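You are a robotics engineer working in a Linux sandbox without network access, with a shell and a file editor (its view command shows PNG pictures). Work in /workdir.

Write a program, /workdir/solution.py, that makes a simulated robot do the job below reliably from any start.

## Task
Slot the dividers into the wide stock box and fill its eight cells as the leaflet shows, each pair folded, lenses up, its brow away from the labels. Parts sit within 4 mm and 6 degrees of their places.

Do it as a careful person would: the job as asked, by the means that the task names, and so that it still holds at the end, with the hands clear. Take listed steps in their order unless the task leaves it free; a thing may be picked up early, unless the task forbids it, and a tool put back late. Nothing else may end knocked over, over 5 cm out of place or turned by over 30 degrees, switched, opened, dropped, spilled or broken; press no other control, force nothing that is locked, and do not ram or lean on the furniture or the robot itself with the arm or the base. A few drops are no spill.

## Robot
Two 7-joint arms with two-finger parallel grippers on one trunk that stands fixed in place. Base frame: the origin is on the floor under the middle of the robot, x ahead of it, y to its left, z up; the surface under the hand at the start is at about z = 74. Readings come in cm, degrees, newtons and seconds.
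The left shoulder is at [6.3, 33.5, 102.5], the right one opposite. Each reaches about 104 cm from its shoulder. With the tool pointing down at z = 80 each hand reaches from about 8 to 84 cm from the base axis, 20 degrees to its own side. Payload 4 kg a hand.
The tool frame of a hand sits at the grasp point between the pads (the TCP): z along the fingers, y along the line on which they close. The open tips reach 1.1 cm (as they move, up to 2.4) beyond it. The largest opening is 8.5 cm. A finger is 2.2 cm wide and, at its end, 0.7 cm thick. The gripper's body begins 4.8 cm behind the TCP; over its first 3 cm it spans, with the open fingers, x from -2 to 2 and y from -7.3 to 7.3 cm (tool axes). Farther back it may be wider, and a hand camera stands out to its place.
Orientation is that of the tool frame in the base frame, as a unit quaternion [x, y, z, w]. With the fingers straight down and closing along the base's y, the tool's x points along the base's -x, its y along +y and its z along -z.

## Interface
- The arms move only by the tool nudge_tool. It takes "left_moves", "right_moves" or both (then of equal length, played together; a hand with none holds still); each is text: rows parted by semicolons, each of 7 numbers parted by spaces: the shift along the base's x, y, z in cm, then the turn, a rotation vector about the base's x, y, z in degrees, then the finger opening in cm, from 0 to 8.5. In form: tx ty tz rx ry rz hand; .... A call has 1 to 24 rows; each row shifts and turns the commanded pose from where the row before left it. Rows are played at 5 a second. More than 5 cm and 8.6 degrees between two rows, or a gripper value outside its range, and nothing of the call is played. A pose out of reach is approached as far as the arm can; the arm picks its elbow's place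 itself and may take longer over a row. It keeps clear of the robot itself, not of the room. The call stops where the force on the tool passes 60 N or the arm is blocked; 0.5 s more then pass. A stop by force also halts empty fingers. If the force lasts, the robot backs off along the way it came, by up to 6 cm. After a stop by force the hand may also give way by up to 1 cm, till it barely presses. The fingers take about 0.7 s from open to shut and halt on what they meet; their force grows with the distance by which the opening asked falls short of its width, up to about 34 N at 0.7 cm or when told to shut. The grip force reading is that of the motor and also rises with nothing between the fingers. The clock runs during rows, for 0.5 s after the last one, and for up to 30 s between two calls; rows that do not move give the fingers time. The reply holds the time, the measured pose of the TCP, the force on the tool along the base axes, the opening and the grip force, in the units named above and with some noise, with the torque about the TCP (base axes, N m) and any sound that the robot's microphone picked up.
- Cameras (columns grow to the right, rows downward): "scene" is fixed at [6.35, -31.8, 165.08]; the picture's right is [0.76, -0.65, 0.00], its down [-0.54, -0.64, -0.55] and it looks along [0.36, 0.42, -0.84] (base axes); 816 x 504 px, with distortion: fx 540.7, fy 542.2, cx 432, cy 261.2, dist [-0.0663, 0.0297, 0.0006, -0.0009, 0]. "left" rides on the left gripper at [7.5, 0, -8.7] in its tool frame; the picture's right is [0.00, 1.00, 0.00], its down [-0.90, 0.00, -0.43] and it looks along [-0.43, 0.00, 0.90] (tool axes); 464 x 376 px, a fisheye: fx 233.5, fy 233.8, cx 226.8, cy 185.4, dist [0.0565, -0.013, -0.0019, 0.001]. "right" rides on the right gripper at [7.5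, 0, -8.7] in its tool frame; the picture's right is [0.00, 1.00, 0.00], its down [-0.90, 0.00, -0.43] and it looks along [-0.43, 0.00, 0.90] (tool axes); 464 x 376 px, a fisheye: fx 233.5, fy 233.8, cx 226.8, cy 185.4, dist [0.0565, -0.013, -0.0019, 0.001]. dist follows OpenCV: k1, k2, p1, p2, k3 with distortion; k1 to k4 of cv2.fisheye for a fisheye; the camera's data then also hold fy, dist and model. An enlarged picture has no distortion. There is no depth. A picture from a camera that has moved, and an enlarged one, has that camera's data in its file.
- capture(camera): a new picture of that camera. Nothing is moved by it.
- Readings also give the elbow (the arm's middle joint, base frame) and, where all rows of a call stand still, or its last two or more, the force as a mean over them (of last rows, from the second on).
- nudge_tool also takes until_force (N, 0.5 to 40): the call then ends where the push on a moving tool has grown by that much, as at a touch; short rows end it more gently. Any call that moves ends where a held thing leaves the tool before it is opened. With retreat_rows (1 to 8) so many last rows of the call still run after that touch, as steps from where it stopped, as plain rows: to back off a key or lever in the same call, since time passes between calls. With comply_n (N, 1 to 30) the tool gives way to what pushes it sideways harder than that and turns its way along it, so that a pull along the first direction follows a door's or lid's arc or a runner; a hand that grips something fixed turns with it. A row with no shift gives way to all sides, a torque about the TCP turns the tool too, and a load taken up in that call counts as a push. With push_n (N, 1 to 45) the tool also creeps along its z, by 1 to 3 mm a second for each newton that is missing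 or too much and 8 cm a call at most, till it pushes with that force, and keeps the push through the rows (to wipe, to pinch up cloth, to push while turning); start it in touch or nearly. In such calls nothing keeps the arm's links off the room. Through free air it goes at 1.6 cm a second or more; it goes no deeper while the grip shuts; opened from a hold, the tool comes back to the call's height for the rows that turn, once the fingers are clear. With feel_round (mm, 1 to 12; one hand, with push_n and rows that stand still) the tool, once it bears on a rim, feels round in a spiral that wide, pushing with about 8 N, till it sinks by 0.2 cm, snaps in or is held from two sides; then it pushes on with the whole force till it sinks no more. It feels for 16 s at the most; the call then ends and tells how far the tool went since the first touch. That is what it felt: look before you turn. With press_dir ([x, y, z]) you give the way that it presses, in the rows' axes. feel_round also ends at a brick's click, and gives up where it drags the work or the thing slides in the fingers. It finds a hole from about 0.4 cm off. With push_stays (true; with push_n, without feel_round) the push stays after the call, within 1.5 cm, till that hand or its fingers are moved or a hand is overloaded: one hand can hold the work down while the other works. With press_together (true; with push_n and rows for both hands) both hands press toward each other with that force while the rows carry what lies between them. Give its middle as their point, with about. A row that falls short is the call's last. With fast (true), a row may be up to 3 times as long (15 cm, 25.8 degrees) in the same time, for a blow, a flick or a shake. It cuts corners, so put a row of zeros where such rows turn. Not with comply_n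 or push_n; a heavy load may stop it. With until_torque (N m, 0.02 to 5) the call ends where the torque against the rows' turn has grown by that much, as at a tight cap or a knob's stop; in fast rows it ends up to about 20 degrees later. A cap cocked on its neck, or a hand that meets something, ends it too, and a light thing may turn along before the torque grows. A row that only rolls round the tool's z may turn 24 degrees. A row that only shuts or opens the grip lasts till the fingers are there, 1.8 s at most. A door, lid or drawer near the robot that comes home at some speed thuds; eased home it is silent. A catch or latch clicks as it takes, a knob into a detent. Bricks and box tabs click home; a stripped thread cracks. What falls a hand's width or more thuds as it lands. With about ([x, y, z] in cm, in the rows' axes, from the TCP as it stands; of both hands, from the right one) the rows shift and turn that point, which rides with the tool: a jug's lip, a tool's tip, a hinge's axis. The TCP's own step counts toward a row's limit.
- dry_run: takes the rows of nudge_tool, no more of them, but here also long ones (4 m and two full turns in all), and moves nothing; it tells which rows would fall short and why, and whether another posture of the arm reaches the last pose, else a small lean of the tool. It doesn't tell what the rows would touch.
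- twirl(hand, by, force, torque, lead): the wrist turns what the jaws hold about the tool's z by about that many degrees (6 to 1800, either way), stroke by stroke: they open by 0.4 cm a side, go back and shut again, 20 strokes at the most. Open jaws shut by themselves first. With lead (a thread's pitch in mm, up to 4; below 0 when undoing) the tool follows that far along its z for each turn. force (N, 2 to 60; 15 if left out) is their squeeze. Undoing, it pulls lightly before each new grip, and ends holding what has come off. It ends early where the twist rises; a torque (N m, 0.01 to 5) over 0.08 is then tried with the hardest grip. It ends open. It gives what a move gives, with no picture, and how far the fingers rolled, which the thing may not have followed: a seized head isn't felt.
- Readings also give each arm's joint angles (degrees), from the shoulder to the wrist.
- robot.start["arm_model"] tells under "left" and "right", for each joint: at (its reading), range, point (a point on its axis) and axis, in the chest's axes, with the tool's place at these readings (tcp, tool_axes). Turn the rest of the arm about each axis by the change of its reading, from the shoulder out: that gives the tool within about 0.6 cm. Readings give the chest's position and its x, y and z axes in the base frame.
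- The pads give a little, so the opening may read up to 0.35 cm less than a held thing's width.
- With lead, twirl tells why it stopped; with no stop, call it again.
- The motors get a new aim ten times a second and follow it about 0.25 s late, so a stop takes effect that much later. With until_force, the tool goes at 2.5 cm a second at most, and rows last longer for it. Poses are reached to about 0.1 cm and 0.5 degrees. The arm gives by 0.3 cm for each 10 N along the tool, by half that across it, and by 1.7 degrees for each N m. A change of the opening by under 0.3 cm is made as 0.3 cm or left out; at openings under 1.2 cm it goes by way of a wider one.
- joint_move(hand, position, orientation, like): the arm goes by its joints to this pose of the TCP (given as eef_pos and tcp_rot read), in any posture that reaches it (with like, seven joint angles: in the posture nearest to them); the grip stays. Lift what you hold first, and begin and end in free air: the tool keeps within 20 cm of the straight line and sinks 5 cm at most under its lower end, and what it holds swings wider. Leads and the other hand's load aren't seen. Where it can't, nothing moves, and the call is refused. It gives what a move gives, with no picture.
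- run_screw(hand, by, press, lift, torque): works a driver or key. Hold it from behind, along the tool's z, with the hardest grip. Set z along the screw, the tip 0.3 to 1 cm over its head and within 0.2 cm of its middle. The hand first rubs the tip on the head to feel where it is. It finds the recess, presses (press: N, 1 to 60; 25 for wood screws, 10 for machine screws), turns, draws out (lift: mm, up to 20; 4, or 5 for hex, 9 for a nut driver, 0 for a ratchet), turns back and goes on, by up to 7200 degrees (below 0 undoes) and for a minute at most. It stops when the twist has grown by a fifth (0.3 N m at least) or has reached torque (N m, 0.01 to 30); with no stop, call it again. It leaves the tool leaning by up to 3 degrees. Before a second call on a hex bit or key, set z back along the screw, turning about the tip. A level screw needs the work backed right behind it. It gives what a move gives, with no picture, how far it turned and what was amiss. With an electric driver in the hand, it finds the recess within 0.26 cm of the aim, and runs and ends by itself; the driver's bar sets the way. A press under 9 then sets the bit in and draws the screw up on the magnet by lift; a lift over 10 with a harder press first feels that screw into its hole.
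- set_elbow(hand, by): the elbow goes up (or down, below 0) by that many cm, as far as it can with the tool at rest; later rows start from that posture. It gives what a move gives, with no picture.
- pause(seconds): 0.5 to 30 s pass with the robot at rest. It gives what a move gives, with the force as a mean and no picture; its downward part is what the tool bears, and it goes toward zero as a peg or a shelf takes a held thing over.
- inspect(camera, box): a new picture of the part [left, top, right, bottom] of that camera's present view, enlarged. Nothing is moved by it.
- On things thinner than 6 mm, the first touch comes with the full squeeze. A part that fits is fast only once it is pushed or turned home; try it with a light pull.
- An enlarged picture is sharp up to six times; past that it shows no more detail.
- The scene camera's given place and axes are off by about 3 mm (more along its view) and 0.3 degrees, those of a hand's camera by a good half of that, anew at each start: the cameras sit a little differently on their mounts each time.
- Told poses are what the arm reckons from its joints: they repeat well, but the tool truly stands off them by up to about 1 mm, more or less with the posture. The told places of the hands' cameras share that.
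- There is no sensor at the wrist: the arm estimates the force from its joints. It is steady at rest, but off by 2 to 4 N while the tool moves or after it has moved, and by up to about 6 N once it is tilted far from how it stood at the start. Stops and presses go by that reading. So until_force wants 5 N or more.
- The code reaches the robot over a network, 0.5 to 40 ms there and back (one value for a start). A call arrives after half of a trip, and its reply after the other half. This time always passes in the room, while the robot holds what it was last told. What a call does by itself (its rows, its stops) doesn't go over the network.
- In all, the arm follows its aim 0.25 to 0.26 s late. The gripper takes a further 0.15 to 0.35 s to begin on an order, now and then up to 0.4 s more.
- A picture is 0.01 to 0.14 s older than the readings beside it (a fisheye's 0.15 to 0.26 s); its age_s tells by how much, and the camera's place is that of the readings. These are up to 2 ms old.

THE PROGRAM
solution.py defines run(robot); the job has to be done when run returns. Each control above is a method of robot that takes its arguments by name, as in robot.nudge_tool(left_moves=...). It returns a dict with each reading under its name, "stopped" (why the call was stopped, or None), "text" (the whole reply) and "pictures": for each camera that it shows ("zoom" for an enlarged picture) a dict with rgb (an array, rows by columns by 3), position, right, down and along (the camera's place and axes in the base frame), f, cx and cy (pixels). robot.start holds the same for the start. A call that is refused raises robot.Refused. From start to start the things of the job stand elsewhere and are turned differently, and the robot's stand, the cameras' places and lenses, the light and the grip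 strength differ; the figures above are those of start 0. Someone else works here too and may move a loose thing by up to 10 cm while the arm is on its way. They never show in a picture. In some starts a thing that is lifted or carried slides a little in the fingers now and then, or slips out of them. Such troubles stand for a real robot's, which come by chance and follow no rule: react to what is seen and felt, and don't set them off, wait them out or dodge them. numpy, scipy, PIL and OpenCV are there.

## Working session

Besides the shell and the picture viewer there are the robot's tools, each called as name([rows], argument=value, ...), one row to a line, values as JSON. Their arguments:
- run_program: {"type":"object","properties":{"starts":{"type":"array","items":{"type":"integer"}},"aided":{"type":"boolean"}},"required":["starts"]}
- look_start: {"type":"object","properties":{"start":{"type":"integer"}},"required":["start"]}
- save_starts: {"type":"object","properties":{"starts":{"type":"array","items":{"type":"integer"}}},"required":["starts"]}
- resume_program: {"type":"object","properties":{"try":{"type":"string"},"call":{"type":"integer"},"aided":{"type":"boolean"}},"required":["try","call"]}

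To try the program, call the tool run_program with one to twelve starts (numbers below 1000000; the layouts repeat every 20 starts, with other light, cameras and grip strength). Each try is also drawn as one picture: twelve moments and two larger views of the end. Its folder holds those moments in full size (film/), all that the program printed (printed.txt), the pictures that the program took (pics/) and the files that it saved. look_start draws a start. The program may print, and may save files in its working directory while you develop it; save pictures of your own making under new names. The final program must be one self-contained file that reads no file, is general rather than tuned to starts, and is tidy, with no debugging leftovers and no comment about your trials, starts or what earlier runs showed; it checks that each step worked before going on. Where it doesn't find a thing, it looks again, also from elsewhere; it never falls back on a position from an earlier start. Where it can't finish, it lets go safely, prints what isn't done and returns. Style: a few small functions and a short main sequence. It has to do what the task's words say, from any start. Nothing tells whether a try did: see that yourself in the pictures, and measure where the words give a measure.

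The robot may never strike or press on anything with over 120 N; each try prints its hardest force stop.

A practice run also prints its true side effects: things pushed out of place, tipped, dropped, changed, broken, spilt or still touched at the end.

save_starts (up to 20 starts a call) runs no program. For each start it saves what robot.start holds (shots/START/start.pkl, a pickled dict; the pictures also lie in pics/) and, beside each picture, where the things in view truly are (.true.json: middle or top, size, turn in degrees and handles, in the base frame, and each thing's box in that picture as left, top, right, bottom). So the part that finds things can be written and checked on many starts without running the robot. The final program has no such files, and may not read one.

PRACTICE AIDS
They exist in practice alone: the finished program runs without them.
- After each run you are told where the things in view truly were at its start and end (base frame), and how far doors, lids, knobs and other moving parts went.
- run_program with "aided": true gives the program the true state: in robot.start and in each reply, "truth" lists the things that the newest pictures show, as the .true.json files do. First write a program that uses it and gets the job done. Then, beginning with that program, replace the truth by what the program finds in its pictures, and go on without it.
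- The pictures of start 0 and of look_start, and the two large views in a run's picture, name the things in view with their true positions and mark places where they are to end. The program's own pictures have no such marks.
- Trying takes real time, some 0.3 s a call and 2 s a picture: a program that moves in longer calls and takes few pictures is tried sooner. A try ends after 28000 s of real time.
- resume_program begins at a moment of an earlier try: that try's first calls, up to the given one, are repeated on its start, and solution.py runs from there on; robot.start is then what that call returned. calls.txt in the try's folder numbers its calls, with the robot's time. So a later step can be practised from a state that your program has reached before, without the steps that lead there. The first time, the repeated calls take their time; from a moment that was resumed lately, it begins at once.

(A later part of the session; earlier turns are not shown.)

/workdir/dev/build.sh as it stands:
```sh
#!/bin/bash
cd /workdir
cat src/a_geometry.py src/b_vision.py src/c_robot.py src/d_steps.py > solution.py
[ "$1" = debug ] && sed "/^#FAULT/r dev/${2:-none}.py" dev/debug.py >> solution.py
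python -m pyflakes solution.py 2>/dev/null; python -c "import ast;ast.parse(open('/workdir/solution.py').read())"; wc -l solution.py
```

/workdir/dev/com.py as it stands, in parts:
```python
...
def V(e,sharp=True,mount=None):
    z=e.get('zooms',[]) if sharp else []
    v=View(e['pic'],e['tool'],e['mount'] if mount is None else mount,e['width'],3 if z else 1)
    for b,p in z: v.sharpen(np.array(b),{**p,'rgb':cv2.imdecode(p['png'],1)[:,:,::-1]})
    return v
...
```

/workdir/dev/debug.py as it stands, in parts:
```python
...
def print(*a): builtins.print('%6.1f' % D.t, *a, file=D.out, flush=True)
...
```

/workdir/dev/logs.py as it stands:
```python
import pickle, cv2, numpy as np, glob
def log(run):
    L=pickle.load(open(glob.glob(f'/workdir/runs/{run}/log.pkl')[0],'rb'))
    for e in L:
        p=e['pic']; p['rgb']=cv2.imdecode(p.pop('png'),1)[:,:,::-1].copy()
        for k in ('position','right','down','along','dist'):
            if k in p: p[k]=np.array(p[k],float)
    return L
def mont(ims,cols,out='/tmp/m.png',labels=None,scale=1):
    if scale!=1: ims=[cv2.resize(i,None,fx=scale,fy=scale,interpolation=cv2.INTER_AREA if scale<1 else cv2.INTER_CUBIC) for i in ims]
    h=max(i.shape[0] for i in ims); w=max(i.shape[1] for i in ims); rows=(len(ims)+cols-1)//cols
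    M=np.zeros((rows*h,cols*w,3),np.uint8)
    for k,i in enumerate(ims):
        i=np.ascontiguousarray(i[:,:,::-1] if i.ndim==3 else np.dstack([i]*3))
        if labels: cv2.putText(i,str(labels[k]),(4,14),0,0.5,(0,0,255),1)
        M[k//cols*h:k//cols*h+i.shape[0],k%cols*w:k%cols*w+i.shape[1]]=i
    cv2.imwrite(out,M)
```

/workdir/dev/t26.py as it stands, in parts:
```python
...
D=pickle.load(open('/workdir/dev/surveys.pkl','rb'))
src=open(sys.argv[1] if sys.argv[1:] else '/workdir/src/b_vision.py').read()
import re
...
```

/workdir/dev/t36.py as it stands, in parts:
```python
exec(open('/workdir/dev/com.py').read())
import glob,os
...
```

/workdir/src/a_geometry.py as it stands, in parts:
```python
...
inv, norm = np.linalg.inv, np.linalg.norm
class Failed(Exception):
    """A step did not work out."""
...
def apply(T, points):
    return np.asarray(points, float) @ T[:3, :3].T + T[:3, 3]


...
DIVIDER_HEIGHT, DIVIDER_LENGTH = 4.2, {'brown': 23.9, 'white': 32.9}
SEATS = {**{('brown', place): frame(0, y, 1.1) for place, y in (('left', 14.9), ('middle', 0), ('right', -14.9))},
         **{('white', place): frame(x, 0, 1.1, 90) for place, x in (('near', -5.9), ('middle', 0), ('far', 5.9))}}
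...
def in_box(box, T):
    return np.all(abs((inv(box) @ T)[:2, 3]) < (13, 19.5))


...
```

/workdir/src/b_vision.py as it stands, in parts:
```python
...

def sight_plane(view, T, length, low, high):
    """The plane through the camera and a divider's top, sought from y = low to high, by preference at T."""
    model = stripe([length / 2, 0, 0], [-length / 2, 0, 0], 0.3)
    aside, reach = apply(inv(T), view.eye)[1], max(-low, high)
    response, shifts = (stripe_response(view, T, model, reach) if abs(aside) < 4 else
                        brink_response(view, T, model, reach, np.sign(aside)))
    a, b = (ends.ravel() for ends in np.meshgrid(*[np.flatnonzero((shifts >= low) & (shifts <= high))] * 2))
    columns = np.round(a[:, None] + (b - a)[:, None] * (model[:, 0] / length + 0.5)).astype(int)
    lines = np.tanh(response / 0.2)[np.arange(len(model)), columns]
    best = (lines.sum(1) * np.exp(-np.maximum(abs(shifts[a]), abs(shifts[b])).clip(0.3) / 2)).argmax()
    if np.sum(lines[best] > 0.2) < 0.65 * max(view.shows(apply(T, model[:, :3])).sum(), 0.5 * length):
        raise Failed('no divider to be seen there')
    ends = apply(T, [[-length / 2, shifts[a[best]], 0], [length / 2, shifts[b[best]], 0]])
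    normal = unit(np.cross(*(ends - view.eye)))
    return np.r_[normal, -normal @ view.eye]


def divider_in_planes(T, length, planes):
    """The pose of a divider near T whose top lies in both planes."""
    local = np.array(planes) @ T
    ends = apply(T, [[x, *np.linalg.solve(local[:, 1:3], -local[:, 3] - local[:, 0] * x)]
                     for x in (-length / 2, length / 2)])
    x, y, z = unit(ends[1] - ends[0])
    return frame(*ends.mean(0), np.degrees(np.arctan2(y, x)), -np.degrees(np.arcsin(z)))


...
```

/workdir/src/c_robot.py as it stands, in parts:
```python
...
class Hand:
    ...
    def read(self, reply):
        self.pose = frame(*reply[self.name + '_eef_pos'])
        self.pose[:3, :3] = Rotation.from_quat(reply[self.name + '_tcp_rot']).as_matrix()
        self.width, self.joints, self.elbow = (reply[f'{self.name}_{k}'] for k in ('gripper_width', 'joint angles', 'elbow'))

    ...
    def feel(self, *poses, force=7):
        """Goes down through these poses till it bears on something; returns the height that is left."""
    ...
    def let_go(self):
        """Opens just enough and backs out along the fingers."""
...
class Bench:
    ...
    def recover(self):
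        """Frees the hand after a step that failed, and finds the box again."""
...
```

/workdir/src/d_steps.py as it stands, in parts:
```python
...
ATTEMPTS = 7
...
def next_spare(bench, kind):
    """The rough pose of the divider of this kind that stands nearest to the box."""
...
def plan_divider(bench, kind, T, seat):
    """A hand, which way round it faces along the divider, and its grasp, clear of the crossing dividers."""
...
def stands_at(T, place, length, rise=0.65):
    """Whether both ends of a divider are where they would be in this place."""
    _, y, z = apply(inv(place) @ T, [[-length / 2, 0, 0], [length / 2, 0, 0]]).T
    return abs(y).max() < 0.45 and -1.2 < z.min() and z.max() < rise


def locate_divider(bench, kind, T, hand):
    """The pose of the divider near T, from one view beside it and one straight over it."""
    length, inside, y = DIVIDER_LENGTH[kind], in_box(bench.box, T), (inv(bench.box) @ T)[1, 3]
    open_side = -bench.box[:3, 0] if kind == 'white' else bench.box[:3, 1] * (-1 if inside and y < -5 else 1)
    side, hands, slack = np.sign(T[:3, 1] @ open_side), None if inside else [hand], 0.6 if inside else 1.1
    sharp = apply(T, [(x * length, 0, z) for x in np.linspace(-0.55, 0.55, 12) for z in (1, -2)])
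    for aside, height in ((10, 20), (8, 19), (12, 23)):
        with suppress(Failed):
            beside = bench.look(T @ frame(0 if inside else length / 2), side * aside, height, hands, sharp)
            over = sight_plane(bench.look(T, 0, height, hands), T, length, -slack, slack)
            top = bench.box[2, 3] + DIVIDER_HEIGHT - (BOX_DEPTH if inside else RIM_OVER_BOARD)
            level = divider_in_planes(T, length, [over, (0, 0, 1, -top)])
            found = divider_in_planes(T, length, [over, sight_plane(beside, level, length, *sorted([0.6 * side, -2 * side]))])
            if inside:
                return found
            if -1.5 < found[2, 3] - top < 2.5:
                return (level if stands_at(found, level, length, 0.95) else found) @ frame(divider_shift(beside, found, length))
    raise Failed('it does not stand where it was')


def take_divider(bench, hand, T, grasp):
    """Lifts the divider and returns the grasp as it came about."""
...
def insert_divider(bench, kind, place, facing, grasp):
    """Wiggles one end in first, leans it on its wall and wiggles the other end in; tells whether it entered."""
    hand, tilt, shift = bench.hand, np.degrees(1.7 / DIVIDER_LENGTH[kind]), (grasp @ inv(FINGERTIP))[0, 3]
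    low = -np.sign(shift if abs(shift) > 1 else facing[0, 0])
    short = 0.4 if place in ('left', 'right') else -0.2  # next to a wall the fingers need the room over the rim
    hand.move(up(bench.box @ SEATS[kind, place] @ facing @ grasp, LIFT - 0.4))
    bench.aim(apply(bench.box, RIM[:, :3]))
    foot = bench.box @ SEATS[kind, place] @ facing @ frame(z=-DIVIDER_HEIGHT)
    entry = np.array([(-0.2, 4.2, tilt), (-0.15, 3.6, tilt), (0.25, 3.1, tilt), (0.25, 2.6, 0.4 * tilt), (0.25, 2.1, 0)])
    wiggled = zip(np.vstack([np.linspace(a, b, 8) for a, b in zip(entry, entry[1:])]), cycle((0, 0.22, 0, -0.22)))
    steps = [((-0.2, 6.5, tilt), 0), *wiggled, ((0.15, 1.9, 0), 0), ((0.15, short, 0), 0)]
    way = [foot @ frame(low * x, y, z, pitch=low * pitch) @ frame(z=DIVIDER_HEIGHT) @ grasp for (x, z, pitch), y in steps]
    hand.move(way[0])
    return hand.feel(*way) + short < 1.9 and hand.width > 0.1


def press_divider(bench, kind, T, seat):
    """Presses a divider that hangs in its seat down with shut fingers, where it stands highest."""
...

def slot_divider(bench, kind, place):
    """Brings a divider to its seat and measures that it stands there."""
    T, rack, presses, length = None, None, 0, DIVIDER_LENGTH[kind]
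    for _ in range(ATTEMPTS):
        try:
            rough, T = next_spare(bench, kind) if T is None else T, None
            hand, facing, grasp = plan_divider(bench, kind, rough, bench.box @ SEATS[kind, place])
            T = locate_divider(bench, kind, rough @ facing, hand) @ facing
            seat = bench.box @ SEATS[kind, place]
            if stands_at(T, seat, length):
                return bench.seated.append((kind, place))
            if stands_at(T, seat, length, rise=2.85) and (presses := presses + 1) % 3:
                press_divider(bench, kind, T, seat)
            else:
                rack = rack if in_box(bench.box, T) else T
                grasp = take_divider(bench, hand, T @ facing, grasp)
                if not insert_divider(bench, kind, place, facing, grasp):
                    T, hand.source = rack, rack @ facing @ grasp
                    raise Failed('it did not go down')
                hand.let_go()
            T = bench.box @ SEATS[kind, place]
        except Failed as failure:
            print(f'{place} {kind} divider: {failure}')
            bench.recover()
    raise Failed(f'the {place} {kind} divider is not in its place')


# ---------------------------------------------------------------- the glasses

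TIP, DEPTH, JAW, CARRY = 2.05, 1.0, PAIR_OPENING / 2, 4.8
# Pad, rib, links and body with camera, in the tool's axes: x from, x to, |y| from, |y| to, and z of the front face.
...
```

```bash
cd /workdir; cat dev/debug.py; cat dev/brief.sh; cat dev/com.py; ls runs | tail -30
```

```text
# ======== development wrapper
import builtins, pickle, time, traceback
class D: pass
class Cap(BaseException): pass
def print(*a): builtins.print('%6.1f' % D.t, *a, file=D.out, flush=True)
def _f(a, n=2): return '[' + ' '.join('%.*f' % (n, v) for v in np.ravel(a)) + ']'
class _Robot:
    def __init__(s, r): s.r, s.start, s.Refused, s.n = r, r.start, r.Refused, 0
    def __getattr__(s, n):
        def f(**k):
            if D.t > D.cap: raise Cap()
            r = getattr(s.r, n)(**k); s.n += 1; D.t = r.get('t', D.t); D.calls = s.n
            if n == 'capture':
                pic = dict(r['pictures'][k['camera']]); pic['png'] = cv2.imencode('.png', pic.pop('rgb')[:, :, ::-1])[1]
                D.truth = r.get('truth') or []
                h = [h for h in D.bench.hands if h.name == k['camera']][0]
                tag = [f.name for f in traceback.extract_stack() if f.name not in ('f', 'aim', 'view', 'glance', 'look', 'g', '<genexpr>', 'best_of')][-1]
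                D.log.append(dict(tag=tag, cur=D.cur, hand=h.name, pic=pic, tool=h.pose.copy(), mount=h.mount.copy(), box=D.bench.box, width=h.width, truth=D.truth, t=D.t, call=s.n))
                _note()
            elif n == 'inspect':
                pic = dict(r['pictures']['zoom']); pic['png'] = cv2.imencode('.png', pic.pop('rgb')[:, :, ::-1])[1]
                D.log[-1].setdefault('zooms', []).append((k['box'], pic))
            else:
                D.reply = r
                if D.bench.box is not None: D.el = max(D.el, apply(inv(D.bench.box), r['left_elbow'])[1])
                h = D.bench.hand.name
                D.J.append((s.n, D.t, h, r[h + '_eef_pos'], r[h + '_tcp_rot'], r[h + '_joint angles'], r[h + '_elbow'], r[h + '_ft_force']))
                if n != 'nudge_tool' and D.t > 20: print('   ', n, h, _f(D.bench.hand.joints, 0), '->', _f(r[h + '_joint angles'], 0))
                if r['stopped']: print('    stop call', s.n, h, r[h + '_eef_pos'], 'F', r[h + '_ft_force'], 'w', r[h + '_gripper_width'], r['stopped'][11:110])
            return r
        return f
def _true(name, near):
    l = sorted([t for t in D.truth if t['name'] == name], key=lambda t: norm(np.array(t['centre']) - near))
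    return l[0] if l else None
def _note():
    for t in D.truth:
        if t['name'] == 'wide stock box': D.box = frame(*t['centre'][:2], 78.4, (t['yaw'] + 45) % 90 - 45)
        if 'glasses' in t['name']:
            o = D.known.get(t['name'])
            if o and t['name'] != D.cur and norm(np.subtract(o['centre'], t['centre'])) > 0.25: print('  TRUTH moved', t['name'], o['centre'], t['centre'], t['yaw'], t['tilt'])
            D.known[t['name']] = t
def _boxerr(): return _f(difference(D.box, D.bench.box)[[0, 1, 2, 5]]) if any(t['name'] == 'wide stock box' for t in D.truth) else ''
def _pairerr(name, T):
    t = _true(' '.join(name), T[:3, 3])
    if t is None: return ''
    return 'err ' + _f(np.r_[T[:3, 3] - t['centre'], (yaw_of(T) - t['yaw'] - 90 + 180) % 360 - 180]) + ' tilt %.0f/%.0f' % (np.degrees(np.arccos(T[2, 2])), t['tilt'])
def _wrap(owner, name, after=None, before=None):
    old = owner[name] if isinstance(owner, dict) else getattr(owner, name)
    def g(*a, **k):
        if before: before(*a, **k)
        r = old(*a, **k)
        if after: after(r, *a, **k)
        return r
    owner.__setitem__(name, g) if isinstance(owner, dict) else setattr(owner, name, g)
_G = globals()
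def _cur(c): D.cur = c; print('==', c, 'call', D.calls)
def _div(T, bench, kind, rough, hand):
    t = _true(kind + ' divider', T[:3, 3] - [0, 0, 2.1]); s = ''
    if t: s = 'err ' + _f(apply(inv(T), np.add(t['centre'], [0, 0, 2.1]))) + ' true top %.1f tilt %d' % (t['foot_top_z'][1], t['tilt'])
    E = inv(bench.box) @ T
    print('  divider at', _f(E[:3, 3]), 'yaw %.1f pitch %.1f' % (yaw_of(E), pitch_of(E)), 'from rough', _f(difference(rough, T)[:3]), s, 'box', _boxerr())
def _loc(r, bench, name):
    print('  located score %.2f' % D.score, 'to cell', _f(difference(bench.box @ CELLS[name], r[0])), _pairerr(name, r[0]), 'box', _boxerr())
def _fitbox(r, view, T, *a, **k):
    D.log[-1]['support'] = r[0]
    if r[0] < 0.7 and D.bench.box is not None and not a[1:]: print('    box support %.2f' % r[0], D.log[-1]['tag'], len(D.log) - 1)
def _score(r, *a): D.score = r[0]
def _best(r, *a): D.best = r
def _held(r, view, hand, name, grasp):
    print('  held score %.2f' % D.best[0], _f(difference(grasp, r[0])), 'w', hand.width, _pairerr(name, hand.pose @ inv(r[0])), 'box', _boxerr())
def _feel(r, hand, *p, **k):
    if abs(r) > 0.15: print('    feel left %.2f' % r, 'w', hand.width)
def _go(r, hand, *p, **k):
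    if not r and not D.reply['stopped']: print('    SHORT', hand.name, _f(hand.pose[:3, 3]), _f(p[-1][:3, 3]), _f(hand.joints, 0), _f(hand.posture(p[-1]), 0))
def _plan(r, bench, name, T, *a):
    print('  plan', r[0].name, 'grasp', _f((r[1] @ frame(z=TIP - DEPTH))[:3, 3]), 'axis', _f(r[1][:3, 2]), 'flip', r[1][0, 0] < 0, 'place', None if r[2] is None else (_f((inv(bench.box) @ r[2])[:3, 3]), round(pitch_of(r[2]))))
_wrap(_G, 'slot_divider', before=lambda b, k, p: _cur(k + ' divider ' + p))
_wrap(_G, 'fill_cell', before=lambda b, n: _cur(' '.join(n)))
_wrap(_G, 'locate_divider', _div)
_wrap(_G, 'stands_at', lambda r, T, P, L, *a, **k: abs(difference(P, T)[1]) < 2 and print('    ends', _f(apply(inv(P) @ T, [[-L / 2, 0, 0], [L / 2, 0, 0]])[:, 1:]), r))
_wrap(_G, 'plan_divider', lambda r, *a: print('  plan', r[0].name, 'yaw', round(yaw_of(r[1])), 'grasp', _f(r[2][:3, 3])))
_wrap(_G, 'locate_pair', _loc)
_wrap(_G, 'plan_pair', _plan)
_wrap(_G, 'range_pair', lambda r, b, n, T, v: print('  range %.2f' % D.score, _f(difference(T, r)), _pairerr(n, r)))
_wrap(_G, 'fit_box', _fitbox)
_wrap(_G, 'fit_pair', _score)
_wrap(_G, 'best_of', _best)
_wrap(_G, 'held_grasps', _held)
_wrap(_G, 'confirm_pair', lambda r, h, n, T: print('  confirm %.2f' % D.score, _f(difference(T, r)), _pairerr(n, r)))
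_wrap(Hand, 'feel', _feel)
_wrap(Hand, 'go', _go)
_wrap(Bench, 'find_box', lambda r, b: print('box', _f(b.box[:3, 3]), '%.1f' % yaw_of(b.box), _boxerr()))
_wrap(Bench, 'calibrate', lambda r, b, h: print('calibrated', _f(b.box[:3, 3]), '%.1f' % yaw_of(b.box), _boxerr()))
_wrap(Bench, 'survey', lambda r, b: print('survey', len(b.views)))
_wrap(Bench, '__init__', lambda r, b, robot: setattr(D, 'bench', b))
_wrap(_G, 'press_divider', lambda r, *a: print('  pressed'))
#FAULT
_run = run
def run(robot):
    D.out, D.t, D.log, D.truth, D.known, D.cur, D.box, D.el, D.calls = open('out.txt', 'w'), 0, [], [], {}, None, None, 0, 0
    D.cap, D.J = 1100, []
    t0, c0 = time.time(), time.process_time()
    try: _run(_Robot(robot))
    except Cap: print('TIME CAP')
    except Exception: print(traceback.format_exc())
    finally:
        print('real %.0f cpu %.0f calls %d pics %d elbow %.0f' % (time.time() - t0, time.process_time() - c0, D.calls, len(D.log), D.el))
        pickle.dump(D.log, open('log.pkl', 'wb')); pickle.dump(D.J, open('joints.pkl', 'wb'))
#!/bin/bash
grep -v '    ends\|^left_\|^right_\|^r$\|^[a-z_]*$' /workdir/runs/$1/out.txt | cut -c1-170 | sed 's/row [0-9]* (.* hand): the force.*//; s/ box $//; s/ t: .*//'
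import sys; sys.path.insert(0,'/workdir/dev')
from logs import *
for f in ('a_geometry','b_vision','c_robot','d_steps'): exec(open('/workdir/src/%s.py'%f).read())
np.set_printoptions(precision=2,suppress=True,linewidth=170)
def V(e,sharp=True,mount=None):
    z=e.get('zooms',[]) if sharp else []
    v=View(e['pic'],e['tool'],e['mount'] if mount is None else mount,e['width'],3 if z else 1)
    for b,p in z: v.sharpen(np.array(b),{**p,'rgb':cv2.imdecode(p['png'],1)[:,:,::-1]})
    return v
def crop(e,v,Ts,name,half=60,scale=5,mask=False):
    c=v.project(Ts[0][:3,3]).astype(int); im=e['pic']['rgb'].copy()
    M=np.array([[scale,0,(half-c[0])*scale+(scale-1)/2],[0,scale,(half-c[1])*scale+(scale-1)/2]],float)
    out=cv2.warpAffine(im,M,(2*half*scale,2*half*scale),flags=cv2.INTER_CUBIC)
    if mask:
        m=cv2.warpAffine(v.tint(name[0]),M,(2*half*scale,2*half*scale),flags=cv2.INTER_NEAREST).astype(np.uint8)
        cs,_=cv2.findContours(m,cv2.RETR_LIST,cv2.CHAIN_APPROX_NONE); cv2.drawContours(out,cs,-1,(255,255,255),1)
    for T,col in zip(Ts,((0,255,0),(0,255,255),(255,0,255))):
        for p in v.project(apply(T,WIRES[name[1]][::2,:3]))@M[:,:2].T+M[:,2]: cv2.circle(out,tuple(p.round().astype(int)),1,col,-1)
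    return out
018_start44
018_start51
018_start57
018_start58
019_start60
019_start63
019_start68
019_start69
019_start71
019_start77
020_start62
020_start65
020_start71
020_start74
021_start62
021_start71
022_start80
022_start91
022_start92
022_start93
022_start94
022_start97
023_start94
024_start94
025_start80
025_start94
026_start62
026_start71
026_start94
026_start97
```

```bash
cd /workdir; cat dev/logs.py; cat > dev/t40.py <<'EOF'
exec(open('/workdir/dev/com.py').read())
import inspect as I
src=open('/workdir/src/b_vision.py').read()
i=src.index('def sight_plane'); j=src.index('def divider_in_planes')
exec(src[i:j].replace('def sight_plane(view, T, length, low, high)','def sp(view, T, length, low, high, k=2)').replace('.clip(0.3) / 2)','.clip(0.3) / k)'))
for run in sys.argv[1:]:
    L=log(run)
    idx=[i for i,e in enumerate(L) if e['tag']=='locate_divider']
    for a,b in zip(idx,idx[1:]):
        if b!=a+1: continue
        ea,eb=L[a],L[b]
        kind,_,place=ea['cur'].split()
        box=L[b+1]['box'] if b+1<len(L) else eb['box']
        seat=box@SEATS[kind,place]; length=DIVIDER_LENGTH[kind]
        ya=apply(inv(seat),(ea['tool']@ea['mount'])[:3,3]); yb=apply(inv(seat),(eb['tool']@eb['mount'])[:3,3])
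        if not (6<abs(ya[1])<14 and abs(yb[1])<2 and abs(yb[0])<14): continue
        va,vb=V(ea),V(eb); side=np.sign(ya[1])
        tr=sorted([t for t in eb['truth'] if t['name']==kind+' divider'],key=lambda t:norm(np.array(t['centre'])-seat[:3,3]))
        s=''
        try:
            over=sp(vb,seat,length,-.6,.6); level=divider_in_planes(seat,length,[over,(0,0,1,-seat[2,3])])
            for k in (2,4,8,100):
                f=divider_in_planes(seat,length,[over,sp(va,level,length,*sorted([.6*side,-2*side]),k)])
                s+=' k%d %s'%(k,apply(inv(seat)@f,[[-length/2,0,0],[length/2,0,0]])[:,2])
        except Failed as e: s+=str(e)
        print(run,a,ea['cur'],'true top %.2f tilt %s'%(tr[0]['foot_top_z'][1]-79.5,tr[0]['tilt']) if tr else '',s)
EOF
python dev/t40.py 025_start80 025_start94 026_start62 026_start71 026_start94 026_start97 022_start92 022_start94 022_start97 022_start91 022_start93 2>&1 | cut -c1-190
```

```text
import pickle, cv2, numpy as np, glob
def log(run):
    L=pickle.load(open(glob.glob(f'/workdir/runs/{run}/log.pkl')[0],'rb'))
    for e in L:
        p=e['pic']; p['rgb']=cv2.imdecode(p.pop('png'),1)[:,:,::-1].copy()
        for k in ('position','right','down','along','dist'):
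            if k in p: p[k]=np.array(p[k],float)
    return L
def mont(ims,cols,out='/tmp/m.png',labels=None,scale=1):
    if scale!=1: ims=[cv2.resize(i,None,fx=scale,fy=scale,interpolation=cv2.INTER_AREA if scale<1 else cv2.INTER_CUBIC) for i in ims]
    h=max(i.shape[0] for i in ims); w=max(i.shape[1] for i in ims); rows=(len(ims)+cols-1)//cols
    M=np.zeros((rows*h,cols*w,3),np.uint8)
    for k,i in enumerate(ims):
        i=np.ascontiguousarray(i[:,:,::-1] if i.ndim==3 else np.dstack([i]*3))
        if labels: cv2.putText(i,str(labels[k]),(4,14),0,0.5,(0,0,255),1)
        M[k//cols*h:k//cols*h+i.shape[0],k%cols*w:k%cols*w+i.shape[1]]=i
    cv2.imwrite(out,M)
025_start80 21 brown divider left true top 0.00 tilt 0  k2 [-0.1  0.1] k4 [-0.1  0.1] k8 [-0.1  0.1] k100 [-0.1  0.1]
025_start80 26 brown divider middle true top 0.00 tilt 0  k2 [-0.1  -0.05] k4 [-0.1  -0.05] k8 [-0.1  -0.05] k100 [-0.1  -0.05]
025_start80 31 brown divider right true top 0.00 tilt 0  k2 [ 0.1  -0.05] k4 [ 0.1  -0.05] k8 [ 0.1  -0.05] k100 [ 0.1  -0.05]
025_start80 36 white divider near true top 0.00 tilt 0  k2 [-0.22 -0.24] k4 [-0.22 -0.24] k8 [-0.22 -0.24] k100 [-0.22 -0.24]
025_start80 41 white divider middle true top 0.00 tilt 0  k2 [-0.22 -0.08] k4 [-0.22 -0.08] k8 [-0.22 -0.08] k100 [-0.22 -0.08]
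025_start94 21 brown divider left true top 0.00 tilt 0  k2 [-0.05 -0.3 ] k4 [-0.05 -0.3 ] k8 [-0.05 -0.3 ] k100 [-0.05 -0.3 ]
025_start94 26 brown divider middle true top 0.00 tilt 0  k2 [0.1  0.05] k4 [0.1  0.05] k8 [0.1  0.05] k100 [0.1  0.05]
025_start94 31 brown divider right true top 0.00 tilt 0  k2 [-0.05 -0.05] k4 [-0.05 -0.05] k8 [-0.05 -0.05] k100 [-0.05 -0.05]
025_start94 36 white divider near true top 0.00 tilt 0  k2 [0.06 0.19] k4 [0.06 0.19] k8 [0.06 0.19] k100 [0.06 0.19]
025_start94 41 white divider middle true top 0.00 tilt 0  k2 [0.11 0.24] k4 [0.11 0.24] k8 [0.11 0.24] k100 [0.11 0.24]
025_start94 46 white divider far true top 0.00 tilt 0  k2 [0.02 0.03] k4 [0.02 0.03] k8 [0.02 0.03] k100 [0.02 0.03]
026_start62 19 brown divider left true top 0.00 tilt 0  k2 [ 0.14 -0.05] k4 [ 0.14 -0.05] k8 [ 0.14 -0.05] k100 [ 0.14 -0.05]
026_start62 24 brown divider middle true top 0.00 tilt 0  k2 [0.2 0. ] k4 [0.2 0. ] k8 [0.2 0. ] k100 [0.2 0. ]
026_start62 33 brown divider right true top 0.00 tilt 0  k2 [ 0.15 -0.05] k4 [ 0.15 -0.05] k8 [ 0.15 -0.05] k100 [ 0.15 -0.05]
026_start71 19 brown divider left true top 0.00 tilt 0  k2 [0.3 0.3] k4 [0.3 0.3] k8 [0.3 0.3] k100 [0.3 0.3]
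026_start71 24 brown divider middle true top 0.00 tilt 0  k2 [-0.2  -0.31] k4 [-0.2  -0.31] k8 [-0.2  -0.31] k100 [-0.2  -0.31]
026_start71 29 brown divider right true top 0.00 tilt 0  k2 [ 0. -0.] k4 [ 0. -0.] k8 [ 0. -0.] k100 [ 0. -0.]
026_start94 19 brown divider left true top 0.00 tilt 0  k2 [0.14 0.34] k4 [0.14 0.34] k8 [0.14 0.34] k100 [0.14 0.34]
026_start94 24 brown divider middle true top 3.10 tilt 8  k2 [0.14 2.3 ] k4 [0.14 2.34] k8 [-0.03  3.07] k100 [-0.08  3.15]
026_start94 26 brown divider middle true top -0.70 tilt 90 no divider to be seen there
026_start94 28 brown divider middle true top -0.70 tilt 90 no divider to be seen there
026_start94 30 brown divider middle true top -0.70 tilt 90 no divider to be seen there
026_start94 36 brown divider middle true top 0.00 tilt 0  k2 [0.15 0.15] k4 [0.15 0.15] k8 [0.15 0.15] k100 [0.15 0.15]
026_start97 19 brown divider left true top 0.00 tilt 0  k2 [0.05 0.25] k4 [0.05 0.25] k8 [0.05 0.25] k100 [0.05 0.25]
026_start97 24 brown divider middle true top 0.00 tilt 0  k2 [ 0.05 -0.41] k4 [ 0.05 -0.41] k8 [ 0.05 -0.41] k100 [ 0.05 -0.41]
026_start97 29 brown divider right true top 0.00 tilt 0  k2 [-0.25 -0.15] k4 [-0.25 -0.15] k8 [-0.25 -0.15] k100 [-0.25 -0.15]
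022_start92 19 brown divider left true top 0.00 tilt 0  k2 [-0.48 -0.48] k4 [-0.48 -0.48] k8 [-0.48 -0.48] k100 [-0.48 -0.48]
022_start92 24 brown divider middle true top 0.00 tilt 0  k2 [-0.46 -0.41] k4 [-0.46 -0.41] k8 [-0.46 -0.41] k100 [-0.46 -0.41]
022_start92 29 brown divider right true top 2.30 tilt 6  k2 [0.14 1.65] k4 [0.23 2.35] k8 [0.19 2.39] k100 [0.19 2.44]
022_start92 31 brown divider right true top 0.00 tilt 0  k2 [-0.3 -0.4] k4 [-0.3 -0.4] k8 [-0.3 -0.4] k100 [-0.3 -0.4]
022_start92 39 white divider near true top 0.00 tilt 0  k2 [0.05 0.44] k4 [0.05 0.44] k8 [0.05 0.44] k100 [0.05 0.44]
022_start92 44 white divider middle true top 0.00 tilt 0  k2 [0.35 0.23] k4 [0.35 0.23] k8 [0.35 0.23] k100 [0.35 0.23]
022_start92 49 white divider far true top 0.00 tilt 0  k2 [ 0.26 -0.06] k4 [ 0.26 -0.06] k8 [ 0.26 -0.06] k100 [ 0.26 -0.06]
022_start94 19 brown divider left true top 0.00 tilt 0  k2 [-0.56 -0.56] k4 [-0.56 -0.56] k8 [-0.56 -0.56] k100 [-0.56 -0.56]
022_start94 24 brown divider middle true top 3.10 tilt 8  k2 [-0.13  2.84] k4 [-0.18  2.89] k8 [-0.18  2.93] k100 [-0.18  2.93]
022_start94 26 brown divider middle true top -0.70 tilt 90 no divider to be seen there
022_start94 28 brown divider middle true top -0.70 tilt 90 no divider to be seen there
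022_start94 30 brown divider middle true top -0.70 tilt 90 no divider to be seen there
022_start94 36 brown divider middle true top 2.50 tilt 6  k2 [ 0.45 -0.45] k4 [-0.18  2.26] k8 [-0.18  2.26] k100 [-0.18  2.31]
022_start97 19 brown divider left true top 0.00 tilt 0  k2 [-0.42 -0.41] k4 [-0.42 -0.41] k8 [-0.42 -0.41] k100 [-0.42 -0.41]
022_start97 28 brown divider middle true top 0.00 tilt 0  k2 [-0.  -0.1] k4 [-0.  -0.1] k8 [-0.  -0.1] k100 [-0.  -0.1]
022_start97 33 brown divider right true top 0.00 tilt 0  k2 [-0.  0.] k4 [-0.  0.] k8 [-0.  0.] k100 [-0.  0.]
022_start97 38 white divider near true top 0.00 tilt 0  k2 [-0.15 -0.1 ] k4 [-0.15 -0.1 ] k8 [-0.15 -0.1 ] k100 [-0.15 -0.1 ]
022_start97 43 white divider middle true top 0.00 tilt 0  k2 [-0.2   0.05] k4 [-0.2   0.05] k8 [-0.2   0.05] k100 [-0.2   0.05]
022_start97 48 white divider far true top 0.00 tilt 0  k2 [ 0.05 -0.15] k4 [ 0.05 -0.15] k8 [ 0.05 -0.15] k100 [ 0.05 -0.15]
022_start91 19 brown divider left true top 0.00 tilt 0  k2 [-0.2  -0.15] k4 [-0.2  -0.15] k8 [-0.2  -0.15] k100 [-0.2  -0.15]
022_start91 24 brown divider middle true top 0.00 tilt 0  k2 [-0.3 -0.3] k4 [-0.3 -0.3] k8 [-0.3 -0.3] k100 [-0.3 -0.3]
022_start91 29 brown divider right true top 0.00 tilt 0  k2 [-0.52 -0.57] k4 [-0.52 -0.57] k8 [-0.52 -0.57] k100 [-0.52 -0.57]
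022_start91 34 white divider near true top 0.00 tilt 0  k2 [0.25 0.05] k4 [0.25 0.05] k8 [0.25 0.05] k100 [0.25 0.05]
022_start91 39 white divider middle true top 0.00 tilt 0  k2 [0.25 0.05] k4 [0.25 0.05] k8 [0.25 0.05] k100 [0.25 0.05]
022_start91 44 white divider far true top 0.00 tilt 0  k2 [0.05 0.25] k4 [0.05 0.25] k8 [0.05 0.25] k100 [0.05 0.25]
022_start93 19 brown divider left true top 0.00 tilt 0  k2 [-0.31 -0.41] k4 [-0.31 -0.41] k8 [-0.31 -0.41] k100 [-0.31 -0.41]
022_start93 24 brown divider middle true top 0.00 tilt 0  k2 [ 0.   -0.25] k4 [ 0.   -0.25] k8 [ 0.   -0.25] k100 [ 0.   -0.25]
022_start93 29 brown divider right true top 0.00 tilt 0  k2 [-0.15 -0.05] k4 [-0.15 -0.05] k8 [-0.15 -0.05] k100 [-0.15 -0.05]
022_start93 34 white divider near true top 0.00 tilt 0  k2 [ 0.24 -0.14] k4 [ 0.24 -0.14] k8 [ 0.24 -0.14] k100 [ 0.24 -0.14]
022_start93 39 white divider middle true top 0.00 tilt 0  k2 [-0.01 -0.09] k4 [-0.01 -0.09] k8 [-0.01 -0.09] k100 [-0.01 -0.09]
022_start93 44 white divider far true top 0.00 tilt 0  k2 [-0.01  0.4 ] k4 [-0.01  0.4 ] k8 [-0.01  0.4 ] k100 [-0.01  0.4 ]
```

```bash
cd /workdir; cp -r src dev/src_026; python - <<'EOF'
import re
p='src/b_vision.py'; s=open(p).read()
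s=s.replace('''def sight_plane(view, T, length, low, high):
    """The plane through the camera and a divider's top, sought from y = low to high, by preference at T."""''','''def sight_plane(view, T, length, low, high, trust=0.5):
    """The plane through the camera and a divider's top, sought from y = low to high, with some trust in T."""''')
s=s.replace("np.exp(-np.maximum(abs(shifts[a]), abs(shifts[b])).clip(0.3) / 2)","np.exp(-trust * np.maximum(abs(shifts[a]), abs(shifts[b])).clip(0.3))")
open(p,'w').write(s)
p='src/d_steps.py'; s=open(p).read()
s=s.replace('''            found = divider_in_planes(T, length, [over, sight_plane(beside, level, length, *sorted([0.6 * side, -2 * side]))])
''','''            slant = sight_plane(beside, level, length, *sorted([0.6 * side, -2 * side]), 0.05 if inside else 0.5)
            found = divider_in_planes(T, length, [over, slant])
''')
s=s.replace('''    entry = np.array([(-0.2, 4.2, tilt), (-0.15, 3.6, tilt), (0.25, 3.1, tilt), (0.25, 2.6, 0.4 * tilt), (0.25, 2.1, 0)])
    wiggled = zip(np.vstack([np.linspace(a, b, 8) for a, b in zip(entry, entry[1:])]), cycle((0, 0.22, 0, -0.22)))
    steps = [((-0.2, 6.5, tilt), 0), *wiggled,''','''    entry = np.array([(-0.3, 4.2, tilt), (-0.25, 3.7, tilt), (0.3, 3.2, tilt), (0.3, 2.6, tilt / 2.5), (0.25, 2.1, 0)])
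    wiggled = zip(np.vstack([np.linspace(a, b, 8) for a, b in zip(entry, entry[1:])]), cycle((0, 0.25, 0, -0.25)))
    steps = [((-0.3, 6.5, tilt), 0), *wiggled,''')
s=s.replace("return hand.feel(*way) + short < 1.9 and","return hand.feel(*way) + short < 1.35 and")
old=s[s.index('def slot_divider'):s.index('# ---------------------------------------------------------------- the glasses')]
new='''def slot_divider(bench, kind, place):
    """Brings a divider to its seat and measures that it stands there."""
    rack, entered, presses, length = None, False, 0, DIVIDER_LENGTH[kind]
    for _ in range(ATTEMPTS):
        try:
            seat = bench.box @ SEATS[kind, place]
            if not entered:
                rough, rack = next_spare(bench, kind) if rack is None else rack, None
            hand, facing, grasp = plan_divider(bench, kind, seat if entered else rough, seat)
            T = locate_divider(bench, kind, (seat if entered else rough) @ facing, hand) @ facing
            seat = bench.box @ SEATS[kind, place]
            if stands_at(T, seat, length):
                return bench.seated.append((kind, place))
            if stands_at(T, seat, length, rise=2.85) and (presses := presses + 1) % 3:
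                press_divider(bench, kind, T, seat)
                continue
            grasp, rack = take_divider(bench, hand, T @ facing, grasp), rack if entered else T
            entered = False
            entered = insert_divider(bench, kind, place, facing, grasp)
            if not entered:
                hand.source = rack @ facing @ grasp
                raise Failed('it did not go down')
            hand.let_go()
        except Failed as failure:
            print(f'{place} {kind} divider: {failure}')
            bench.recover()
    raise Failed(f'the {place} {kind} divider is not in its place')


'''
print(old)
open(p,'w').write(s)
EOF
```

```text
def slot_divider(bench, kind, place):
    """Brings a divider to its seat and measures that it stands there."""
    T, rack, presses, length = None, None, 0, DIVIDER_LENGTH[kind]
    for _ in range(ATTEMPTS):
        try:
            rough, T = next_spare(bench, kind) if T is None else T, None
            hand, facing, grasp = plan_divider(bench, kind, rough, bench.box @ SEATS[kind, place])
            T = locate_divider(bench, kind, rough @ facing, hand) @ facing
            seat = bench.box @ SEATS[kind, place]
            if stands_at(T, seat, length):
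                return bench.seated.append((kind, place))
            if stands_at(T, seat, length, rise=2.85) and (presses := presses + 1) % 3:
                press_divider(bench, kind, T, seat)
            else:
                rack = rack if in_box(bench.box, T) else T
                grasp = take_divider(bench, hand, T @ facing, grasp)
                if not insert_divider(bench, kind, place, facing, grasp):
                    T, hand.source = rack, rack @ facing @ grasp
                    raise Failed('it did not go down')
                hand.let_go()
            T = bench.box @ SEATS[kind, place]
        except Failed as failure:
            print(f'{place} {kind} divider: {failure}')
            bench.recover()
    raise Failed(f'the {place} {kind} divider is not in its place')
```

```bash
cd /workdir; python - <<'EOF'
p='src/d_steps.py'; s=open(p).read()
s=s.replace('''            rough, T = next_spare(bench, kind) if T is None else T, None
            hand,''','''            rough = next_spare(bench, kind) if T is None else T
            T = T if in_box(bench.box, rough) else None
            hand,''')
s=s.replace('''            T = bench.box @ SEATS[kind, place]
        except Failed as failure:
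            print(f'{place} {kind} divider: {failure}')
            bench.recover()
''','''            T = seat
        except Failed as failure:
            print(f'{place} {kind} divider: {failure}')
            bench.recover()
        if T is not None and in_box(bench.box, T):
            T = bench.box @ SEATS[kind, place]
''')
open(p,'w').write(s)
EOF
sed -n '/^def slot_divider/,/^# ---/p' src/d_steps.py; dev/build.sh debug
```

```text
def slot_divider(bench, kind, place):
    """Brings a divider to its seat and measures that it stands there."""
    T, rack, presses, length = None, None, 0, DIVIDER_LENGTH[kind]
    for _ in range(ATTEMPTS):
        try:
            rough = next_spare(bench, kind) if T is None else T
            T = T if in_box(bench.box, rough) else None
            hand, facing, grasp = plan_divider(bench, kind, rough, bench.box @ SEATS[kind, place])
            T = locate_divider(bench, kind, rough @ facing, hand) @ facing
            seat = bench.box @ SEATS[kind, place]
            if stands_at(T, seat, length):
                return bench.seated.append((kind, place))
            if stands_at(T, seat, length, rise=2.85) and (presses := presses + 1) % 3:
                press_divider(bench, kind, T, seat)
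            else:
                rack = rack if in_box(bench.box, T) else T
                grasp = take_divider(bench, hand, T @ facing, grasp)
                if not insert_divider(bench, kind, place, facing, grasp):
                    T, hand.source = rack, rack @ facing @ grasp
                    raise Failed('it did not go down')
                hand.let_go()
            T = seat
        except Failed as failure:
            print(f'{place} {kind} divider: {failure}')
            bench.recover()
        if T is not None and in_box(bench.box, T):
            T = bench.box @ SEATS[kind, place]
    raise Failed(f'the {place} {kind} divider is not in its place')


# ---------------------------------------------------------------- the glasses
1203 solution.py
```

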